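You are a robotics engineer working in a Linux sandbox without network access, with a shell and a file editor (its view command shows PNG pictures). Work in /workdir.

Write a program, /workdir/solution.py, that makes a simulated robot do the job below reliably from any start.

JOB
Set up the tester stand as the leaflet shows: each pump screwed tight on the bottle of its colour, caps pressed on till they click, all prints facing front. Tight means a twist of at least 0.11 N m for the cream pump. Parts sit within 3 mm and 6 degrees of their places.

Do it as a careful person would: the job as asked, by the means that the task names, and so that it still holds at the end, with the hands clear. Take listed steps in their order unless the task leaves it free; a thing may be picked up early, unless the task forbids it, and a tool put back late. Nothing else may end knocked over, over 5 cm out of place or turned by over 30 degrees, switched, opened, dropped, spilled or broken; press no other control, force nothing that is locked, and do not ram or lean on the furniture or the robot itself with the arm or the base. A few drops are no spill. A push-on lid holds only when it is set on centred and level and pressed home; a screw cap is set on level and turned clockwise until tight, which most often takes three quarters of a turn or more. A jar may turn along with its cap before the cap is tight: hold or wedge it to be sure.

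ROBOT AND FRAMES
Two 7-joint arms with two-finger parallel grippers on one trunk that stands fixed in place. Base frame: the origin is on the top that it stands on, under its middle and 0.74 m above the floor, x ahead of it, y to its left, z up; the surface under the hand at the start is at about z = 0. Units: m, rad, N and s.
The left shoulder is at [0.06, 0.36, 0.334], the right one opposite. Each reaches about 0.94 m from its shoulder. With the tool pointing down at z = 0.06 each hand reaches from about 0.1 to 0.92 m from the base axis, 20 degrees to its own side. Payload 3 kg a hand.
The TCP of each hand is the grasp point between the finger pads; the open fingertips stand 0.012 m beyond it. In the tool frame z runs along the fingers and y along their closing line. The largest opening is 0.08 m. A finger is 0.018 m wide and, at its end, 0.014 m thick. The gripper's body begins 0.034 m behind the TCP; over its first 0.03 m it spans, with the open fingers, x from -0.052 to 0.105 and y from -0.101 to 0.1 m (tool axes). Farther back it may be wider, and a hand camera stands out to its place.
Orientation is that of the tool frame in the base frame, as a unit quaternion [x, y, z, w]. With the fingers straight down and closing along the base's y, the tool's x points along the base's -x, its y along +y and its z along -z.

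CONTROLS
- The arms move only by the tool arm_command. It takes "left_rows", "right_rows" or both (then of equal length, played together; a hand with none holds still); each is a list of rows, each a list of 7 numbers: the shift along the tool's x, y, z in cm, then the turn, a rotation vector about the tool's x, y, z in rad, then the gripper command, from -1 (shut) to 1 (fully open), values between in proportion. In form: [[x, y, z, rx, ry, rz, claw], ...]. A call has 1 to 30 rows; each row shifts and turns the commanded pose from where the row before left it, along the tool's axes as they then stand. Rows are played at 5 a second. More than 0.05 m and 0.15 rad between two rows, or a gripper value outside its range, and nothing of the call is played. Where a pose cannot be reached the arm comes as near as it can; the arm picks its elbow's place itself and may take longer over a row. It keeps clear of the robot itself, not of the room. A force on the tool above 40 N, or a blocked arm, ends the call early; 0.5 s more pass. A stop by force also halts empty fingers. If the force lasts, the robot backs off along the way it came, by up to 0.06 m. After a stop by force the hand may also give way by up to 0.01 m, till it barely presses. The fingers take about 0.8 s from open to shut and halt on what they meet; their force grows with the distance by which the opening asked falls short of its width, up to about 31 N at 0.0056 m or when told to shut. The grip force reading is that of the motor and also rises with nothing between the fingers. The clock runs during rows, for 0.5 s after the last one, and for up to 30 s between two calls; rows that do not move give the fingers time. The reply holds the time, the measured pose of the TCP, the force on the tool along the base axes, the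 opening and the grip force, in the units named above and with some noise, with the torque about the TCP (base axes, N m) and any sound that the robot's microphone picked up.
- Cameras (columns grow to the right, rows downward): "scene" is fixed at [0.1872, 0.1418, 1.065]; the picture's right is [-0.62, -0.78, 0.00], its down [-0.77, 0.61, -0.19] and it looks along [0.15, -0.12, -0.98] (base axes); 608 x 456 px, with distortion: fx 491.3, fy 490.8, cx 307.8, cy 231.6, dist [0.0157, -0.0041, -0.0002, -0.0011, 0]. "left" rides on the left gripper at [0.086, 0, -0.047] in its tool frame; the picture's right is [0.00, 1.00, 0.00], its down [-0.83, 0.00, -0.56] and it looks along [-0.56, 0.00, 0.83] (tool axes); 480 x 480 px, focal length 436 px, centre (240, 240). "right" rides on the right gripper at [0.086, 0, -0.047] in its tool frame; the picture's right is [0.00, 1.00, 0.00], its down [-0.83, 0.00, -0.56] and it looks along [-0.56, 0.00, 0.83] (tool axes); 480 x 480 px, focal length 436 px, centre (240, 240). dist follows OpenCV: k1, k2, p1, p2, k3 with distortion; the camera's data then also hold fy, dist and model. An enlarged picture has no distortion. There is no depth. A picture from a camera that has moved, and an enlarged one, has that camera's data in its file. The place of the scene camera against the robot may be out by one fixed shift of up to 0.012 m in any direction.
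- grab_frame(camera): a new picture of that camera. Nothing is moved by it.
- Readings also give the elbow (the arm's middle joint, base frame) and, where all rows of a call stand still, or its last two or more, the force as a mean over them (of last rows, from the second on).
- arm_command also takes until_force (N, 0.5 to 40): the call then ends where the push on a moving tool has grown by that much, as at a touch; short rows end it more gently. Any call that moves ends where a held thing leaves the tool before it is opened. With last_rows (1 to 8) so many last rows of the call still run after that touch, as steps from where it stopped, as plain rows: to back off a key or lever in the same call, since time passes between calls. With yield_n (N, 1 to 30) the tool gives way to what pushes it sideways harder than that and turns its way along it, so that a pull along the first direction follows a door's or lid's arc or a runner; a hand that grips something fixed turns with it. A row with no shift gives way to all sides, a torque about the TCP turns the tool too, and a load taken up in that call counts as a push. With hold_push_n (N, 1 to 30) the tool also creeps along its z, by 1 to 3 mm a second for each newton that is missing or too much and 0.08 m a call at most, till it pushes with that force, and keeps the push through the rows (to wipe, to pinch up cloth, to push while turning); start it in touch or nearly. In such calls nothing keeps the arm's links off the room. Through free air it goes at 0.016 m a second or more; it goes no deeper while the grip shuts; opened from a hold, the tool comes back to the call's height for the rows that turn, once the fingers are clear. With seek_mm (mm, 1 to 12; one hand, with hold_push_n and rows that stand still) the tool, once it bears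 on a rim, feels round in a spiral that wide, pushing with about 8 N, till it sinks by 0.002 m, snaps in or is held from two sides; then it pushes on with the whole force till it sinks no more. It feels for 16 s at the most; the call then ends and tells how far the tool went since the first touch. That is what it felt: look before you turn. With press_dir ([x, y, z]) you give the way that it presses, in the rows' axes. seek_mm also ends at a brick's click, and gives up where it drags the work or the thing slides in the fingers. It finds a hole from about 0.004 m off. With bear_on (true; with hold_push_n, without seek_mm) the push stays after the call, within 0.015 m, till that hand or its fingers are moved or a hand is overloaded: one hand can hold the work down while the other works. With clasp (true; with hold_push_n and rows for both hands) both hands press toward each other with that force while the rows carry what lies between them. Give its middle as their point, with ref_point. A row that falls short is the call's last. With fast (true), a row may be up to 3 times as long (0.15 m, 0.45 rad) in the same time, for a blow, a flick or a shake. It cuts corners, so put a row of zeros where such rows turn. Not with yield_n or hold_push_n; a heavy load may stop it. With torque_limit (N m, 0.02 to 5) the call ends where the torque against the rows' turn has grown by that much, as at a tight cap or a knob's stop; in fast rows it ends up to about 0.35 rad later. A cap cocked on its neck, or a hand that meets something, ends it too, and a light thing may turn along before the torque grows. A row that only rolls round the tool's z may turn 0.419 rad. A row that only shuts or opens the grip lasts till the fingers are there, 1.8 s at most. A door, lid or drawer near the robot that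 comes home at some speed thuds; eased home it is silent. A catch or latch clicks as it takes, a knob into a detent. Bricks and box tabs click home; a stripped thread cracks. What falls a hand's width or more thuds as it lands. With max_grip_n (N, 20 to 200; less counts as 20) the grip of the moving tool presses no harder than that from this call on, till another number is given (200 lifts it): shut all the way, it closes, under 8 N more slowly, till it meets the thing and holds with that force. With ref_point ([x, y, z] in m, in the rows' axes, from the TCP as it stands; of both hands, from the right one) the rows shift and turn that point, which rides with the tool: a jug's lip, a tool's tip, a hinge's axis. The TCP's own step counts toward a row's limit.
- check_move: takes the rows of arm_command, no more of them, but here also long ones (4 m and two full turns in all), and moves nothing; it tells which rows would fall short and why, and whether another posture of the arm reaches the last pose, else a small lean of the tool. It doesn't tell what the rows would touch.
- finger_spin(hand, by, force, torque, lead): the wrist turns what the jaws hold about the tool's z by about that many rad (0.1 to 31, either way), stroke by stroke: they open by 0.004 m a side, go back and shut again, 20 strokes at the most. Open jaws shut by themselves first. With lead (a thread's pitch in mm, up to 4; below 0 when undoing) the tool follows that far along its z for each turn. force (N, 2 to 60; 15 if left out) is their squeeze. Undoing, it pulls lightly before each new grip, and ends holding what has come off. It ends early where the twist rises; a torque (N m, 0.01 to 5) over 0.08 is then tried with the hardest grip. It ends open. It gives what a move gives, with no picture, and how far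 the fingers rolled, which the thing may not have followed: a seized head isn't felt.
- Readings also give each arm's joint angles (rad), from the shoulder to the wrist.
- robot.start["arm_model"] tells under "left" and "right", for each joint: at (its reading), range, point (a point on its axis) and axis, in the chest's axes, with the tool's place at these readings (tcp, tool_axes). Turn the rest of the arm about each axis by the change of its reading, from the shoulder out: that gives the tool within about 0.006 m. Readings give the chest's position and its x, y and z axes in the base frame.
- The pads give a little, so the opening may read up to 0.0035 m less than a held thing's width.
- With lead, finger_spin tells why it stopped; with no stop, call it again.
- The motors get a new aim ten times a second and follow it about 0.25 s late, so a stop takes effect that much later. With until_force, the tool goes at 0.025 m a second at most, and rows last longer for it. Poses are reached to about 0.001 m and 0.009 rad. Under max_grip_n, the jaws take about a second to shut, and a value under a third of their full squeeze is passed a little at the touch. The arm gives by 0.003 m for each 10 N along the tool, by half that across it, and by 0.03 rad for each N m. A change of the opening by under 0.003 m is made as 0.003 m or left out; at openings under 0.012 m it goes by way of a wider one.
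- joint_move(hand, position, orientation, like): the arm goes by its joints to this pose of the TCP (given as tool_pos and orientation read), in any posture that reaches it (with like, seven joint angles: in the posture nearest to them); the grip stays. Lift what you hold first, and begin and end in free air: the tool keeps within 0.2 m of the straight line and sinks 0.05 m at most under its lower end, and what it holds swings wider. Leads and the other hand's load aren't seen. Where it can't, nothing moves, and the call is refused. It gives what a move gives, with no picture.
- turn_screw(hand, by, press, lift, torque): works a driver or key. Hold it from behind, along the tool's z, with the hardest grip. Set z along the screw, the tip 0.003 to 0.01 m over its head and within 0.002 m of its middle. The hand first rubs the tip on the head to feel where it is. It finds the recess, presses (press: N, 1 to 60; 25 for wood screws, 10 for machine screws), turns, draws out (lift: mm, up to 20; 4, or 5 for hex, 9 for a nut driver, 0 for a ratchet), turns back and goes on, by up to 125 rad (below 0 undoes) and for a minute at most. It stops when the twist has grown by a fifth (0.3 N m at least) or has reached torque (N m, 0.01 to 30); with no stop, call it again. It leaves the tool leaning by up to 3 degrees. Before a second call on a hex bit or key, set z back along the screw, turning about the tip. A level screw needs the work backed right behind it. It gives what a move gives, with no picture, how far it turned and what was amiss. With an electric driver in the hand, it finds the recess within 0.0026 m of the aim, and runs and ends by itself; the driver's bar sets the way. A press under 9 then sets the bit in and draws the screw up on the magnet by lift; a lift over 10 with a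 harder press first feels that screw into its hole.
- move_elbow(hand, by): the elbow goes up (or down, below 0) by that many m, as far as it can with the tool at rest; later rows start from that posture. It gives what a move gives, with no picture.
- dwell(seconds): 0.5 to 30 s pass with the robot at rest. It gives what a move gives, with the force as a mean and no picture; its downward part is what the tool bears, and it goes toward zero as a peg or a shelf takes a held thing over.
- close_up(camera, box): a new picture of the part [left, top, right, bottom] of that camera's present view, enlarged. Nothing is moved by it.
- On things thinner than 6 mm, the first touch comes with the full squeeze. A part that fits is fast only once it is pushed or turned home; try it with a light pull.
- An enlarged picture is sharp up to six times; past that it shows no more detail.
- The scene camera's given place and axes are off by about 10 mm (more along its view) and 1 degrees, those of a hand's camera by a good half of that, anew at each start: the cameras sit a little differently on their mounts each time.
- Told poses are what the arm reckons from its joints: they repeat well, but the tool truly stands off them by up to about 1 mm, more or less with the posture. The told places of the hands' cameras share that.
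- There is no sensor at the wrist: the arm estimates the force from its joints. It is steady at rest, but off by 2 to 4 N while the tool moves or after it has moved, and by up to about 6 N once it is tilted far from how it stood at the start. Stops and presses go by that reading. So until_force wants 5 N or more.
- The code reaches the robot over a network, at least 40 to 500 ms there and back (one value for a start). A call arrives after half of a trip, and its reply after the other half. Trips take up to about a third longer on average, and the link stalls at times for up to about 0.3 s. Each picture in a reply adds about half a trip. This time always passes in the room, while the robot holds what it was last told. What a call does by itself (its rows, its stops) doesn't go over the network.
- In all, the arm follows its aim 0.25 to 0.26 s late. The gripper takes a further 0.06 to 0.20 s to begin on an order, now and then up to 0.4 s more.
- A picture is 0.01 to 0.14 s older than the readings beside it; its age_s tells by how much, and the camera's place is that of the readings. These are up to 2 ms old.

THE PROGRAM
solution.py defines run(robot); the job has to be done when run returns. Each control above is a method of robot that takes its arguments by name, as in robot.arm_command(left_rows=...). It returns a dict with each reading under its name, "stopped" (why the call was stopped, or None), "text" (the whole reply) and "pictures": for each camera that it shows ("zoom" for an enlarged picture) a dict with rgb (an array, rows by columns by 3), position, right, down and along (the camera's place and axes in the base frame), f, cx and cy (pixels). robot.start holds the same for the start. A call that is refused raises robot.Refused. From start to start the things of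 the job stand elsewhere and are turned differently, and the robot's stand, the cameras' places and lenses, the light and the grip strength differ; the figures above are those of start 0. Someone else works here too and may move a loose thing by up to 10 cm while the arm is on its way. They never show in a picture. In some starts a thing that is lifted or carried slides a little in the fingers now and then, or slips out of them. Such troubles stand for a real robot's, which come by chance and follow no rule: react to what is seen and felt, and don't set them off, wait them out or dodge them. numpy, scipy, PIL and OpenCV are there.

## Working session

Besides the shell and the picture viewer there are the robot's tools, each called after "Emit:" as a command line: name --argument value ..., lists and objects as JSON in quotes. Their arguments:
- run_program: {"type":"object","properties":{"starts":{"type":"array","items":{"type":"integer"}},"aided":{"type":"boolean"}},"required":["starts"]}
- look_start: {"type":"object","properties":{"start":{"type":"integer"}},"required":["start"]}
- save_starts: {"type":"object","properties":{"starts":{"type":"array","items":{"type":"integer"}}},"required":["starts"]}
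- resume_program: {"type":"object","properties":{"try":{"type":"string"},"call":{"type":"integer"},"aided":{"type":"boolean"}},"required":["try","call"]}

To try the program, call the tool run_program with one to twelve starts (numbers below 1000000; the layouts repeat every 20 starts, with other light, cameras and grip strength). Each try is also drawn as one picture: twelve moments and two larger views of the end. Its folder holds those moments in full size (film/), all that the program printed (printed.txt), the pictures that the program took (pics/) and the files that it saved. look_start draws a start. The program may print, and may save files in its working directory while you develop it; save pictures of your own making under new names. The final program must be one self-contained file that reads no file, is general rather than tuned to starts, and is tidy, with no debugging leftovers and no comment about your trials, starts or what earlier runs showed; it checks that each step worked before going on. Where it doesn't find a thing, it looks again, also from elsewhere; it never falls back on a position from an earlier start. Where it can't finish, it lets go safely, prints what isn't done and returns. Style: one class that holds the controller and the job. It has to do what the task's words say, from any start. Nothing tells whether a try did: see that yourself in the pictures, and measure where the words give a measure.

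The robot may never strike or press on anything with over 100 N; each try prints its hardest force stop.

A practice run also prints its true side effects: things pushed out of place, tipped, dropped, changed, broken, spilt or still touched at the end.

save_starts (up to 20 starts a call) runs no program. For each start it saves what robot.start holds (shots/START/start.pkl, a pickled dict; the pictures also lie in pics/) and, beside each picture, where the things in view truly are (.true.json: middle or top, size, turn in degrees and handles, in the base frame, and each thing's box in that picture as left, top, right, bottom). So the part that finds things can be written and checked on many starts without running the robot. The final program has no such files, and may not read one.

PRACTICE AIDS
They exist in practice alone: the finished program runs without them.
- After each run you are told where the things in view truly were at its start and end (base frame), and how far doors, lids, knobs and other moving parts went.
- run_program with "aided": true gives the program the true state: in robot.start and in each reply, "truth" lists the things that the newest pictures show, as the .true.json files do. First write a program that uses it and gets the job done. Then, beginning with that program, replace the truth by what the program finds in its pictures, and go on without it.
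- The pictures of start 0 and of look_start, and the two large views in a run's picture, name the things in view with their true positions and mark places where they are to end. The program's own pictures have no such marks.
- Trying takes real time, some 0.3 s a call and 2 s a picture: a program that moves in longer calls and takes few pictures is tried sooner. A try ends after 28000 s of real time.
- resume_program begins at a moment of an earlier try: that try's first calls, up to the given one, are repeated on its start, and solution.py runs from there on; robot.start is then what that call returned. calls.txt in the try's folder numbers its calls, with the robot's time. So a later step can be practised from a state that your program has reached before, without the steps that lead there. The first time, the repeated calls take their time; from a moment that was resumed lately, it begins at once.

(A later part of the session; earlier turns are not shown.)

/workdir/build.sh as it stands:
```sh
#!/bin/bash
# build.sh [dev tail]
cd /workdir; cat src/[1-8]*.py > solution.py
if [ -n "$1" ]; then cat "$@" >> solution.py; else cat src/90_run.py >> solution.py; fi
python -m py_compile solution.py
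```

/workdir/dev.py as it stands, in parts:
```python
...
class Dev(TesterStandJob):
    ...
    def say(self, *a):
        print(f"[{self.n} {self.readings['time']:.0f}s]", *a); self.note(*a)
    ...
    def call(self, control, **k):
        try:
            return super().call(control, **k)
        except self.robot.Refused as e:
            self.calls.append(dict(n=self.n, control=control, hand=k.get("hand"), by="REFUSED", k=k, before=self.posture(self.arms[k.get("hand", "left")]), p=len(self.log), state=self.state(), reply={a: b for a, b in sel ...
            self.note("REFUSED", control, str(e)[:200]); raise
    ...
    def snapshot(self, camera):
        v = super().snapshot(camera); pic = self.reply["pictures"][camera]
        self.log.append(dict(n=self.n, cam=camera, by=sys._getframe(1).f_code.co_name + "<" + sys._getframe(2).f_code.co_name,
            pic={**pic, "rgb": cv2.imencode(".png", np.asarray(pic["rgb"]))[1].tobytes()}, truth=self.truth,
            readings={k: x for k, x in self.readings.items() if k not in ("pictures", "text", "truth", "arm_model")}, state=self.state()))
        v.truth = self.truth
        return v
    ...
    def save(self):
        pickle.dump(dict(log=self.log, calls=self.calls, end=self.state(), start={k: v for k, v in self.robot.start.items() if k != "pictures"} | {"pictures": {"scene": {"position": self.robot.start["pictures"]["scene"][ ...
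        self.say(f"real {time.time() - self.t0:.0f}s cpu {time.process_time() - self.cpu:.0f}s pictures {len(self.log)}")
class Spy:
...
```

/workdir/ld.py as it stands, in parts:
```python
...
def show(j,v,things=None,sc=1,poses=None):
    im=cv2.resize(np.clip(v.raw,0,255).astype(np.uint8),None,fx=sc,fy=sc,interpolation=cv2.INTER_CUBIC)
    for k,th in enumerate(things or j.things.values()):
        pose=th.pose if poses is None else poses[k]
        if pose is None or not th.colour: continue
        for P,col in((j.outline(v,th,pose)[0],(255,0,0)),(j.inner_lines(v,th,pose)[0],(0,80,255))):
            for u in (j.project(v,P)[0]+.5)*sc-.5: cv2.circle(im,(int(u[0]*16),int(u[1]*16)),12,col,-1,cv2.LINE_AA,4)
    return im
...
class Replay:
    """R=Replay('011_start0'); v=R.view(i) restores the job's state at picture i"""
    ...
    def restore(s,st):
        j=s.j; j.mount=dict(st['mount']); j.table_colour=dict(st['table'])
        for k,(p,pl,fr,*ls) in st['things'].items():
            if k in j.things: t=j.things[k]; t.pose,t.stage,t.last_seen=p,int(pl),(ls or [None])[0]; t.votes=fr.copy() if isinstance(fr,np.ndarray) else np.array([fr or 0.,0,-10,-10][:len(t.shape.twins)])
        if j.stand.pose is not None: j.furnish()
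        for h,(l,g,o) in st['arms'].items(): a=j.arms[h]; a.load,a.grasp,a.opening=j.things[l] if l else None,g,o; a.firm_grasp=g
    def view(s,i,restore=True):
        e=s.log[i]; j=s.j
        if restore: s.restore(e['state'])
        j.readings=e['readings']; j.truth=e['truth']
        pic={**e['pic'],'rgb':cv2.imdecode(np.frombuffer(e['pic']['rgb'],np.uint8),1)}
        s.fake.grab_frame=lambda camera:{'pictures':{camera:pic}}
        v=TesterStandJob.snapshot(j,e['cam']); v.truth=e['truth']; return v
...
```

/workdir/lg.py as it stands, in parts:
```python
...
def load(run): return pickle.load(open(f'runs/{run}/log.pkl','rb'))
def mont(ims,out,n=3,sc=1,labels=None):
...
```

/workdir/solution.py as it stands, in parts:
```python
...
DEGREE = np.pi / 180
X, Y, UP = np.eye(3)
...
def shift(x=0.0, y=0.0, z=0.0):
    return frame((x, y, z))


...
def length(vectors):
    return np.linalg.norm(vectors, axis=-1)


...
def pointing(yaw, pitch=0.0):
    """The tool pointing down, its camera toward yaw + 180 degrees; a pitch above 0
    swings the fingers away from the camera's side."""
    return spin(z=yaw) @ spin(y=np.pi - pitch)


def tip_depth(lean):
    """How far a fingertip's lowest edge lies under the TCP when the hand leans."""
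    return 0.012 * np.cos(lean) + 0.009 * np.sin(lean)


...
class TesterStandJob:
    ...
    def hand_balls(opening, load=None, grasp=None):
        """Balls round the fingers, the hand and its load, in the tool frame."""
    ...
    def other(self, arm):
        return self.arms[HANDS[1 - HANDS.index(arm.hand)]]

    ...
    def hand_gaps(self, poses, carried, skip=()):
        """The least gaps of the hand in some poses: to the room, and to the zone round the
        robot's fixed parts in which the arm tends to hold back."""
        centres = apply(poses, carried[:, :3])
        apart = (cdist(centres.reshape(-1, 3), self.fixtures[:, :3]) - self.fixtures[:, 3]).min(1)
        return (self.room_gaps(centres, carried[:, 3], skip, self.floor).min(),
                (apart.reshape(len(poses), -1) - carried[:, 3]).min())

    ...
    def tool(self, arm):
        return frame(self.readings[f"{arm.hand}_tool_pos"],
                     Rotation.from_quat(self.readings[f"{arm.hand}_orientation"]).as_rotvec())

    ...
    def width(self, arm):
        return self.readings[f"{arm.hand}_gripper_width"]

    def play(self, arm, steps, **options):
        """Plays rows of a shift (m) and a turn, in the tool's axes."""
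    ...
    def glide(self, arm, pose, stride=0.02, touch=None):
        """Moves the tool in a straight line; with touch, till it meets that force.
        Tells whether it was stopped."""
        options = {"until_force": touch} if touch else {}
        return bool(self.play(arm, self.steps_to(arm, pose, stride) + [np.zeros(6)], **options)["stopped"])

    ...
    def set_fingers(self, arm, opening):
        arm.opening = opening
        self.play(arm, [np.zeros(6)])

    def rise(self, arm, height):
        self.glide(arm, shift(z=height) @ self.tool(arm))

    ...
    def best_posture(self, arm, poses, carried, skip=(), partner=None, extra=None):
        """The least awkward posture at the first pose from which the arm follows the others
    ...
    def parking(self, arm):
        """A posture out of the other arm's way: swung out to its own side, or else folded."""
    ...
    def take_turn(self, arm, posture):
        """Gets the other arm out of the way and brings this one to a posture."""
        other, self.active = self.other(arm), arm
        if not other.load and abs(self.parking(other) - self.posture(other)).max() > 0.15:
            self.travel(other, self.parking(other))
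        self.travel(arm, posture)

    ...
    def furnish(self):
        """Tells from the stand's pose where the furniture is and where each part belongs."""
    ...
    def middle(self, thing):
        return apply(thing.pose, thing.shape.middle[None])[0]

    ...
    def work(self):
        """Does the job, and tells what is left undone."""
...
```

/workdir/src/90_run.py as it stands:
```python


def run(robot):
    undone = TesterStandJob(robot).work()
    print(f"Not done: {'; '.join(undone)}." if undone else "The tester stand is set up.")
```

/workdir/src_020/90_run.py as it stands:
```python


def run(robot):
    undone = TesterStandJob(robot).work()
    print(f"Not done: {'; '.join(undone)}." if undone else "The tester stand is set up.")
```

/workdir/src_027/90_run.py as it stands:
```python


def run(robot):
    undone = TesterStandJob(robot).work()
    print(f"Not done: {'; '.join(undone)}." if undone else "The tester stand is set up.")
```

View /workdir/pics/a.png

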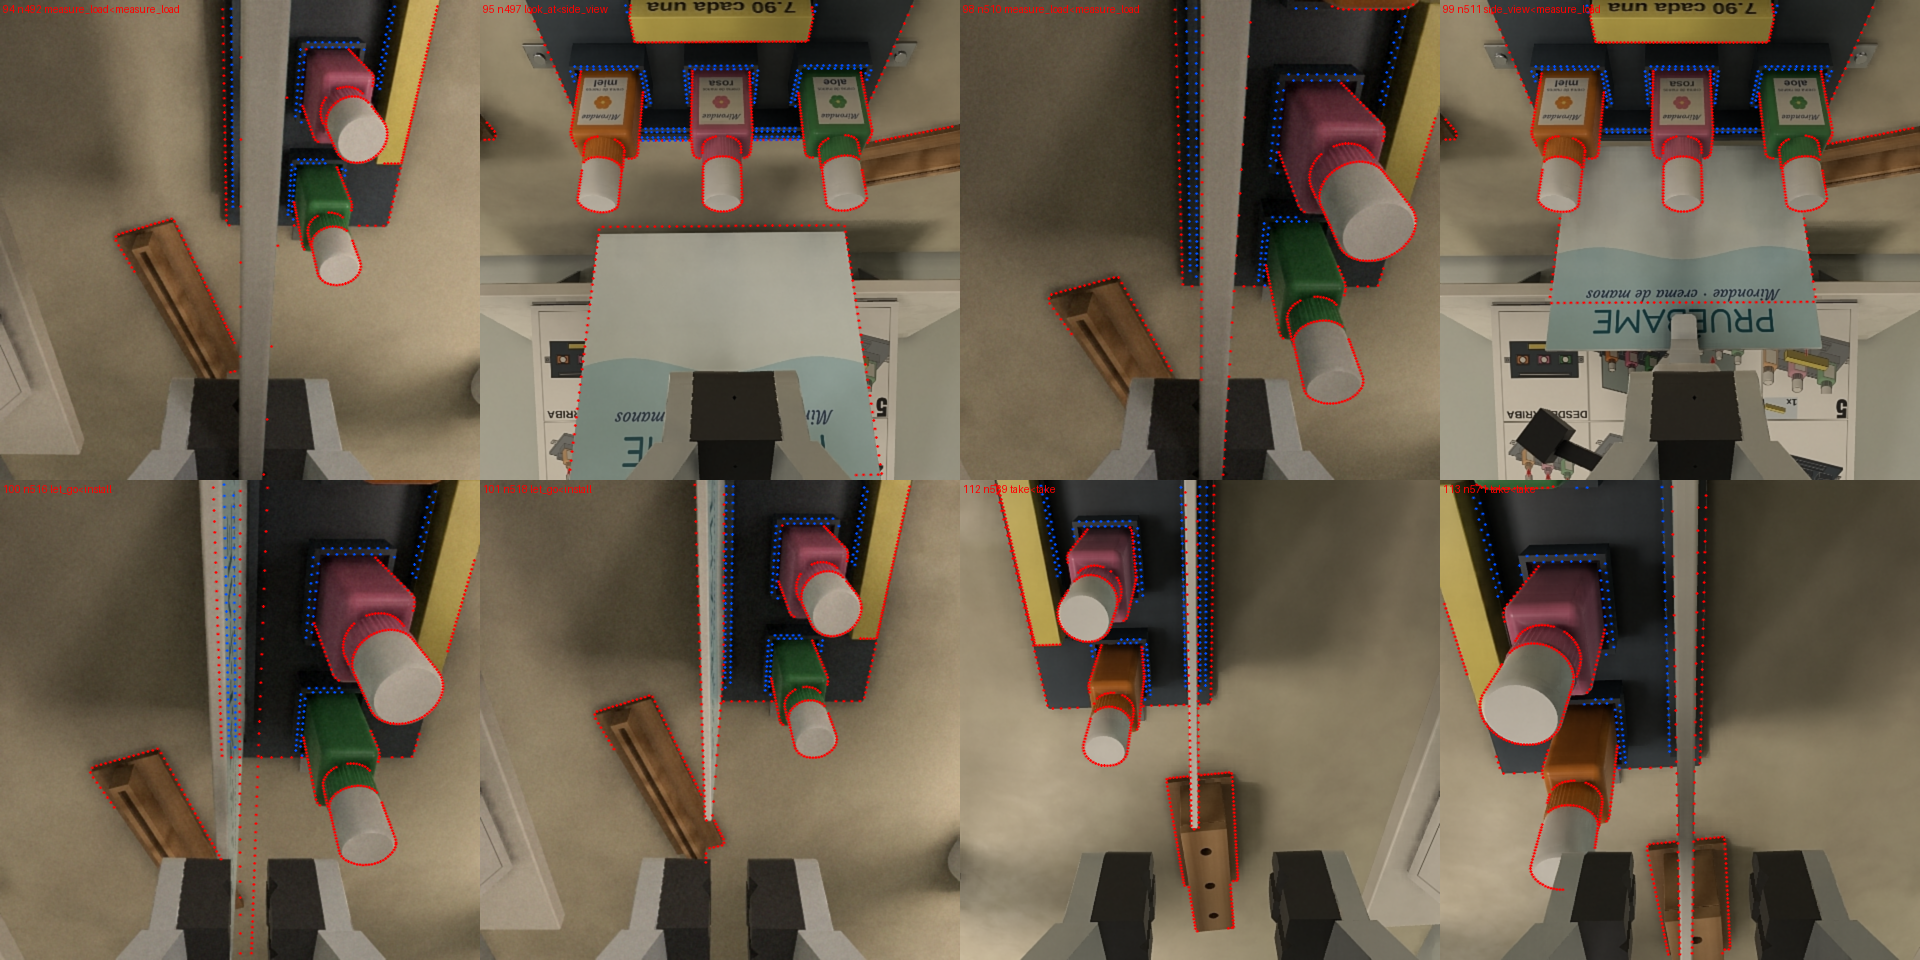

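```bash
cd /workdir; sed -n '/take block/,$p' runs/027_start2023/notes.txt | cut -c1-200 | head -14; grep -n "^47[5-9] \|^480 " runs/027_start2023/moves.txt | cut -c1-150;  cut -c1-200 runs/027_start2032/notes.txt | head -24; OMP_NUM_THREADS=1 python - <<'E'
from ld import *
ims=[]
R=Replay('027_start2023')
for i in (95,96,97): v=R.view(i); ims.append(show(R.j,v)); print([t for t in v.truth if t['name']=='price block'])
R=Replay('027_start2032')
for i in (-4,-3,-2): v=R.view(i); R.restore(R.d['end']); ims.append(show(R.j,v))
lg.mont(ims,'pics/a.png',3,1,['']*6)
E
```

```text
[462 933s p94]    take block right up [0. 0. 1.] grasp [42.  0. 26.] [-0.  0. -1.] cost 8.4 top 0.135 votes [  0.   -1.5 -10.  -11.5]
[480 963s p96] STOP joint_move stopped (right hand): the held thing left the tool; the commanded pose is now the measured one
[480 965s p96] SETBACK the block slipped out of the fingers
[484 973s p98]    locate block False
[486 976s p99]    locate block False
[504 1008s p106]    locate block False
[518 1033s p113]    locate block False
[532 1056s p120]    locate block False
[532 1056s p120] SETBACK the block was not found
[536 1069s p122]    locate block False
[538 1073s p123]    locate block False
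[552 1097s p130]    locate block False
[566 1121s p137]    locate block False
[580 1143s p144]    locate block False
379:475 956s p96 r arm_c set_fingers<grip<take<take<fetch<install<atte [0.1337, 0.074, 0.0262] F [-0.8, -1.2, 0.6] w 0.0192  
380:476 958s p96 r arm_c glide<lift<take<take<fetch<install<attempt<at [0.1335, 0.0734, 0.0563] F [-1.0, -1.8, -1.3] w 0.0192  
381:477 960s p96 r arm_c glide<lift<take<take<fetch<install<attempt<at [0.1339, 0.0748, 0.1617] F [-0.6, -0.9, -0.6] w 0.0192  
382:478 962s p96 r joint swing<travel<take_turn<hover<set_in<install<a [0.2214, 0.0452, 0.0916] F [-0.7, 0.2, -0.8] w 0.0192  
383:479 963s p96 r joint swing<travel<take_turn<hover<set_in<install<a [0.2264, 0.1082, 0.1188] F [-1.2, 1.0, -0.1] w 0.0192  
384:480 965s p96 r joint swing<travel<take_turn<hover<set_in<install<a [0.2984, 0.1571, 0.1632] F [-0.5, 0.9, 1.0] w 0.0 stopped (right hand): the hel
[45 89s p20] done a survey of the table right  
[45 89s p20] done a clear way to the price block right  
[47 111s p21]    take green bottle right up [ 0. -0.  1.] grasp [ 0.  0. 72.] [-0. -0. -1.] cost 0.6 top 0.135 votes [ 1.4 -0.4]
[57 132s p23] STOP arm_command stopped in row 4 (right hand): the held thing left the tool; the commanded pose is now the measured one
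[57 133s p23] SETBACK the green bottle slipped out of the fingers
[63 143s p25]    locate green bottle ('up [-0.  1. -0.] merit 0.90', 'err [ 0.3 -0.5 -0. ] yaw 0.3 tilt 90.0/90')
[63 143s p25]    take green bottle right up [-0.  1. -0.] grasp [ 0.  4. 41.] [-0. -1.  0.] cost 1.8 top 0.135 votes [ 0.  -1.4]
[72 170s p27]    set_down green bottle [ 0.4135 -0.6343  0.016 ] [ 0.  1. -0.]
[86 194s p31]    locate green bottle ('up [0. 1. 0.] merit 0.94', 'err [-0.5 -1.1 -0. ] yaw 0.3 tilt 90.0/90')
[86 194s p31]    take green bottle right up [0. 1. 0.] grasp [ 0.  4. 70.] [ 0.   -0.91 -0.42] cost 4.0 top 0.135 votes [ 0. -2.]
[103 234s p33]    set_down green bottle [ 0.38   -0.6008  0.    ] [ 0. -0.  1.]
[104 234s p33] STOP joint_move stopped (right hand): the held thing left the tool; the commanded pose is now the measured one
[104 234s p33] heard thud
[104 238s p33] SETBACK the green bottle slipped out of the fingers
[110 250s p35]    locate green bottle ('up [-0. -0.  1.] merit 0.91', 'err [-0.1 -0.7 -0.5] yaw -179.2 tilt 0.0/0')
[112 253s p36]    take green bottle right up [0. 0. 1.] grasp [ 0.  0. 72.] [-0. -0. -1.] cost 0.9 top 0.135 votes [ 0.  -1.6]
[126 280s p39]    load 38 green bottle  [-0.2  0.3 -0. ] [0. 0. 0.] err [0.9 0.5 0. ] yaw -0.1 tilt 0.4/0 base [0.4 0.5]
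[128 283s p40]    load 39 green bottle  [-0.3  0.3 -0. ] [-0. -0.  0.] err [1.2 0.3 0.4] yaw -0.1 tilt 0.4/0 base [0.3 0.6]
[137 298s p42] done the green bottle in its socket right err [ 0.1 -0.8 -0.5] yaw -0.0 tilt 0.0/0 
[139 304s p43]    take pink bottle right up [-0.  0.  1.] grasp [ 0.  0. 72.] [ 0.  0. -1.] cost 0.3 top 0.135 votes [ 0.4 -1.2]
[152 328s p45] STOP arm_command stopped in row 6 (right hand): the held thing left the tool; the commanded pose is now the measured one
[152 328s p45] heard thud
[152 330s p45] SETBACK the pink bottle slipped out of the fingers
[158 339s p47]    locate pink bottle ('up [ 1.  0. -0.] merit 0.84', 'err [ 0.6 -0.5 -0. ] yaw -103.9 tilt 90.0/90')
[{'name': 'price block', 'centre': [0.093, 0.089, 0.013], 'size': [0.12, 0.02, 0.026], 'yaw': -21.0, 'tilt': 0, 'foot_top_z': [0.0, 0.026]}]
[{'name': 'price block', 'centre': [0.299, 0.205, 0.03], 'size': [0.12, 0.02, 0.026], 'yaw': -129.0, 'tilt': 90, 'foot_top_z': [0.02, 0.04]}]
[{'name': 'price block', 'centre': [0.299, 0.205, 0.03], 'size': [0.12, 0.02, 0.026], 'yaw': -129.0, 'tilt': 90, 'foot_top_z': [0.02, 0.04]}]
```

View /workdir/pics/a.png

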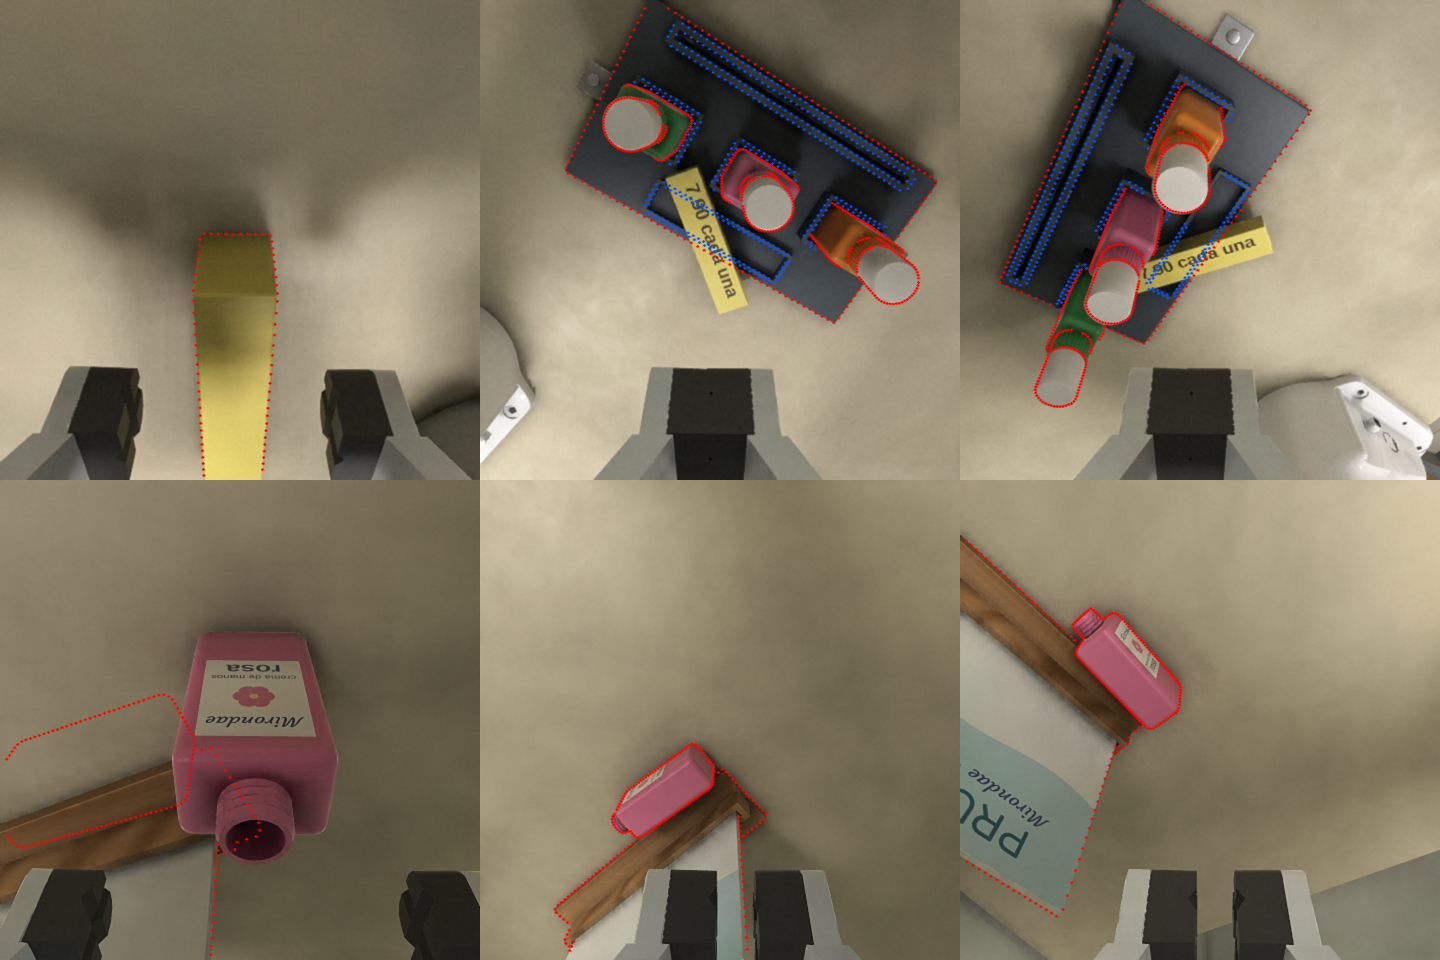

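```bash
cd /workdir; ls r_*.py; for f in $(ls -t r_*.py | sed -n 2,3p); do echo "## $f"; cat $f; done; tail -12 runs/027_start2032/moves.txt | cut -c1-140; tail -5 runs/027_start2032/calls.txt
```

```text
r_drop.py
r_full.py
r_pano.py
r_shelf.py
r_survey.py
## r_drop.py
def run(robot):
    j = make(robot); rng = np.random.default_rng(int(abs(robot.start["right_tool_pos"][0]) * 1e5))
    try:
        j.attempt(j.prepare); j.drops = []
        order = ["green pump", "cap 1", "green bottle", "pink pump", "cap 2", "block", "pink bottle", "cap 3", "orange pump", "orange bottle", "card"]
        for name in order:
            th = j.things[name]
            try:
                if not j.confirm(th, j.look_at(j.middle(th), .35)): j.note("gone", name); continue
                th.front = 1
                j.lift = lambda arm, way: setattr(j, "way", way)
                arm = j.take(th, lambda a, g: Record(cost=0)); way = j.way
                start = j.tool(arm); h = rng.uniform(.04, way.top)
                j.glide(arm, shift(*way.rise * .03) @ start, .008)
                steps = j.steps_to(arm, shift(*way.rise * way.top) @ start, .02)
                k = int(len(steps) * (h - .03) / (way.top - .03))
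                arm.load = None; here = j.middle(th)
                before = [t["centre"] for t in j.truth if t["name"] == TRUE_NAME[th.kind] and length(np.array(t["centre"]) - here)[()] > 0]
                j.call("arm_command", **{f"{arm.hand}_rows": [[*map(float, s * ([100] * 3 + [1] * 3)), -1 if i < k - 1 else 2 * way.opening / OPEN - 1] for i, s in enumerate(steps + [np.zeros(6)] * 5)]})
                arm.opening = way.opening; th.pose = None; p0 = len(j.log)
                j.floor = .1 if th.kind != "card" else .19
                j.look_at(here * [1, 1, 0], .42, leans=(0, 15))
                known = [j.middle(o) if o.pose is not None else None for o in j.things.values() if o.kind == th.kind and o is not th]
                c = [t for t in j.truth if t["name"] == TRUE_NAME[th.kind] and not any(m is not None and length((m - t["centre"])[:2]) < .012 for m in known)]
                if not c: j.note("DROP", name, "unseen"); continue
                t = min(c, key=lambda t: length((np.array(t["centre"]) - here)[:2]))
                j.floor = .05
                h0 = rng.uniform(0, 6.28)
                for head in (0, 2.1, 4.2):
                    j.look_at(np.array(t["centre"]), .25, leans=(35, 50), headings=h0 + head + np.array([-.4, 0, .4]))
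                j.floor = 0
                t = min([u for u in j.truth if u["name"] == t["name"]] or [t], key=lambda u: length(np.array(u["centre"]) - t["centre"]))
                j.note("DROP", name, f"h {h:.2f} moved {length((np.array(t['centre']) - here)[:2]):.3f}", t["centre"], t["tilt"], t["yaw"], "pics", p0, len(j.log))
                th.pose = shift(*t["centre"]) @ shift(*-th.shape.middle)
            except Setback as e:
                j.say("setback", name, e); j.floor = 0; j.back_out()
    except Exception:
        traceback.print_exc(file=sys.stdout)
    finally:
        j.save()
## r_full.py
def run(robot):
    j = make(robot)
    try:
        j.say("LEFT", j.work())
    except Exception:
        traceback.print_exc(file=sys.stdout)
    finally:
        j.save()
149 324s p45 r arm_c glide<settle<grip<take<take<fetch<install<att [0.4184, 0.3367, 0.0715] F [-0.9, -0.7, -0.5] w 0.0656  
150 326s p45 r arm_c set_fingers<grip<take<take<fetch<install<atte [0.4184, 0.3369, 0.0718] F [-0.8, -0.9, -0.5] w 0.0426  
151 328s p45 r arm_c glide<lift<take<take<fetch<install<attempt<at [0.4182, 0.3376, 0.1016] F [0.0, 0.0, -0.9] w 0.0426  
152 330s p45 r arm_c glide<lift<take<take<fetch<install<attempt<at [0.4181, 0.3364, 0.1913] F [-0.4, 0.1, 0.0] w 0.0 stopped in row 6 (right
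153 332s p45 r arm_c set_fingers<back_out<back_out<attempt<attempt [0.4182, 0.3365, 0.1914] F [-0.4, 0.1, -0.1] w 0.008  
154 333s p45 r arm_c glide<back_out<back_out<attempt<attempt<work< [0.4192, 0.3374, 0.2075] F [-0.9, 0.3, -0.2] w 0.008  
155 335s p45 r joint swing<travel<take_turn<look_at<search<inspect [0.3908, 0.3525, 0.2937] F [-0.8, 0.0, 1.1] w 0.008  
157 339s p46 r joint swing<travel<take_turn<look_at<search<inspect [0.3645, 0.2434, 0.2763] F [-1.4, 0.4, 0.0] w 0.008  
159 343s p47 r joint swing<travel<take_turn<look_at<inspect<instal [0.3693, 0.2426, 0.1854] F [0.2, -0.7, 1.0] w 0.008  
161 364s p48 r joint swing<swing<travel<withdraw<work<run<<module> [0.5938, -0.1179, 0.3202] F [-0.2, -1.2, 0.3] w 0.008  
162 366s p48 r joint swing<swing<travel<withdraw<work<run<<module> [0.5096, -0.471, 0.4072] F [0.0, -0.6, -0.1] w 0.008  
163 370s p48 r joint swing<travel<withdraw<work<run<<module><_run_ [0.0491, -0.7451, 0.413] F [0.3, -0.5, -0.1] w 0.008  
159 343.4 s joint_move
160 343.9 s grab_frame
161 363.5 s joint_move
162 365.7 s joint_move
163 369.8 s joint_move
```

```bash
cd /workdir; cat > mkres.py <<'E'
# mkres.py RUN PICINDEX|end tail.py : builds solution.py with the job's state at that picture baked in
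import pickle,sys,base64,zlib,subprocess
run,i,tail=sys.argv[1:4]
d=pickle.load(open(f'runs/{run}/log.pkl','rb')); st=d['end'] if i=='end' else d['log'][int(i)]['state']
start={k:v for k,v in d['start'].items() if k not in('truth','text')}
blob=base64.b64encode(zlib.compress(pickle.dumps((start,st)))).decode()
open('res_tmp.py','w').write(f'''
def revive(robot):
    import base64, zlib
    start, st = pickle.loads(zlib.decompress(base64.b64decode("{blob}")))
    spy = Spy(robot); spy.start = start; j = spy.job = Dev(spy)
    j.mount = dict(st['mount']); j.table_colour = dict(st['table'])
    for k, (p, stage, votes, seen) in st['things'].items():
        t = j.things[k]; t.pose, t.stage, t.votes, t.last_seen = p, stage, votes, seen
    j.furnish(); j.floor = 0.0
    j.call("dwell", seconds=0.5)
    for h, (l, g, o) in st['arms'].items():
        a = j.arms[h]; a.load, a.grasp, a.opening, a.firm_grasp, a.held_width = j.things[l] if l else None, g, o, g, j.width(a)
    return j
''')
subprocess.run(['./build.sh','dev.py','res_tmp.py',tail])
E
cat > r_go.py <<'E'
def run(robot):
    j = revive(robot)
    try:
        j.say("LEFT", j.work())
    except Exception:
        traceback.print_exc(file=sys.stdout)
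    finally:
        j.save()
E
cat > r_drag.py <<'E'
def run(robot):
    j = revive(robot)
    def truth(name):
        j.snapshot(arm.hand); print([(t["centre"], t["yaw"], t["tilt"]) for t in j.truth if t["name"] == name and length(np.array(t["centre"]) - top) < .15], j.readings[f"{arm.hand}_contact_force"], j.tool(arm)[:3, 3])
    try:
        th = j.things["pink bottle"]; top = j.middle(th) * [1, 1, 0] + 0.044 * UP; plans = []
        for arm, yaw, pitch in product(j.arms.values(), range(0, 360, 15), (0, 15, -15, 30, -30)):
            pose = shift(*top) @ pointing(yaw * DEGREE, pitch * DEGREE) @ shift(-0.007 * np.sign(pitch), 0, -tip_depth(0))
            line = np.array([shift(z=z) @ pose for z in np.linspace(0.15, 0, 9)])
            gap = j.hand_gaps(line, j.hand_balls(0), [th])[0]
            f = gap > 0.003 and j.best_posture(arm, line[::2], j.hand_balls(0), [th], j.parking(j.other(arm)))
            if f: plans.append((f[0] + abs(pitch) / 10, arm, f[1], pose, pitch, gap))
        _, arm, q, pose, pitch, gap = min(plans, key=lambda p: p[0]); print(arm.hand, pitch, gap)
        j.take_turn(arm, q); j.set_fingers(arm, 0.0); j.glide(arm, shift(z=0.02) @ pose); truth("hand cream bottle")
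        j.glide(arm, shift(z=-0.004) @ pose, 0.002, touch=6); truth("hand cream bottle")
        way = -j.things["rest"].pose[:3, 1] * np.sign(j.things["rest"].pose[:3, 1] @ (j.things["rest"].pose[:3, 3] - top))
        for k in range(3):
            R = j.tool(arm)[:3, :3]
            r = j.play(arm, [np.append(way @ R * 0.005, np.zeros(3))] * 5, hold_push_n=6, press_dir=(-R[2]).tolist()); print(r["stopped"]); truth("hand cream bottle")
        j.rise(arm, 0.08); truth("hand cream bottle")
    except Exception:
        traceback.print_exc(file=sys.stdout)
E
python mkres.py 027_start2032 end r_drag.py
```

```text
(no output)
```

Emit:
resume_program --try "027_start2032" --call 160 --aided true

```text
start 2032: the program ran to its end; ended at 368 s after 15 calls; force stops 0; side effects: none; picture: runs/028_start2032/film.png
truly, at the start (base frame, m): hand cream bottle middle [0.212, 0.134, 0.048], turned -42.0 degrees; hand cream bottle middle [0.418, 0.338, 0.048], turned -104.0 degrees; hand cream bottle middle [0.282, 0.06, 0.048], turned -146.0 degrees; poster card middle [0.508, 0.208, 0.098], turned -78.0 degrees; price block middle [0.208, -0.055, 0.013], turned 89.0 degrees; cream pump middle [0.464, -0.403, 0.064], turned -97.0 degrees; dust cap middle [0.261, -0.313, 0.015], turned -89.0 degrees; cream pump middle [0.477, -0.294, 0.064], turned -97.0 degrees; dust cap middle [0.212, -0.318, 0.015], turned -100.0 degrees; cream pump middle [0.47, -0.349, 0.064], turned -97.0 degrees; dust cap middle [0.359, -0.426, 0.015], turned -113.0 degrees; leaflet middle [0.684, -0.1, 0.273], turned -90.0 degrees; pump rack middle [0.47, -0.349, 0.037], turned -97.0 degrees; card rest middle [0.508, 0.208, 0.016], turned -78.0 degrees
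truly, at the end (base frame, m): hand cream bottle middle [0.36, -0.015, 0.06], turned -90.0 degrees; hand cream bottle middle [0.37, 0.241, 0.022], turned 96.0 degrees; hand cream bottle middle [0.282, 0.06, 0.048], turned -146.0 degrees; poster card middle [0.508, 0.208, 0.098], turned -78.0 degrees; price block middle [0.208, -0.055, 0.013], turned 89.0 degrees; cream pump middle [0.464, -0.403, 0.064], turned -97.0 degrees; dust cap middle [0.212, -0.318, 0.015], turned -100.0 degrees; card rest middle [0.508, 0.208, 0.016], turned -78.0 degrees
right 15 0.010493560382659514
[([0.443, 0.255, 0.022], 97.0, 90)] [-0.6, -0.9, -0.1] [0.4468 0.257  0.0767]
[([0.443, 0.256, 0.022], 47.0, 90)] [-1.0, -1.2, 0.1] [0.4474 0.2579 0.0581]
None
[([0.42, 0.252, 0.022], 33.0, 90)] [1.5, -0.1, 4.9] [0.4237 0.2538 0.0579]
None
[([0.395, 0.247, 0.022], 31.0, 90)] [1.4, -1.4, 5.5] [0.3989 0.2486 0.0579]
None
[([0.371, 0.242, 0.022], 39.0, 90)] [1.9, -1.0, 5.8] [0.3743 0.2438 0.0575]
[([0.37, 0.241, 0.022], 96.0, 90)] [0.3, -0.5, -0.3] [0.3736 0.2428 0.1349]
```

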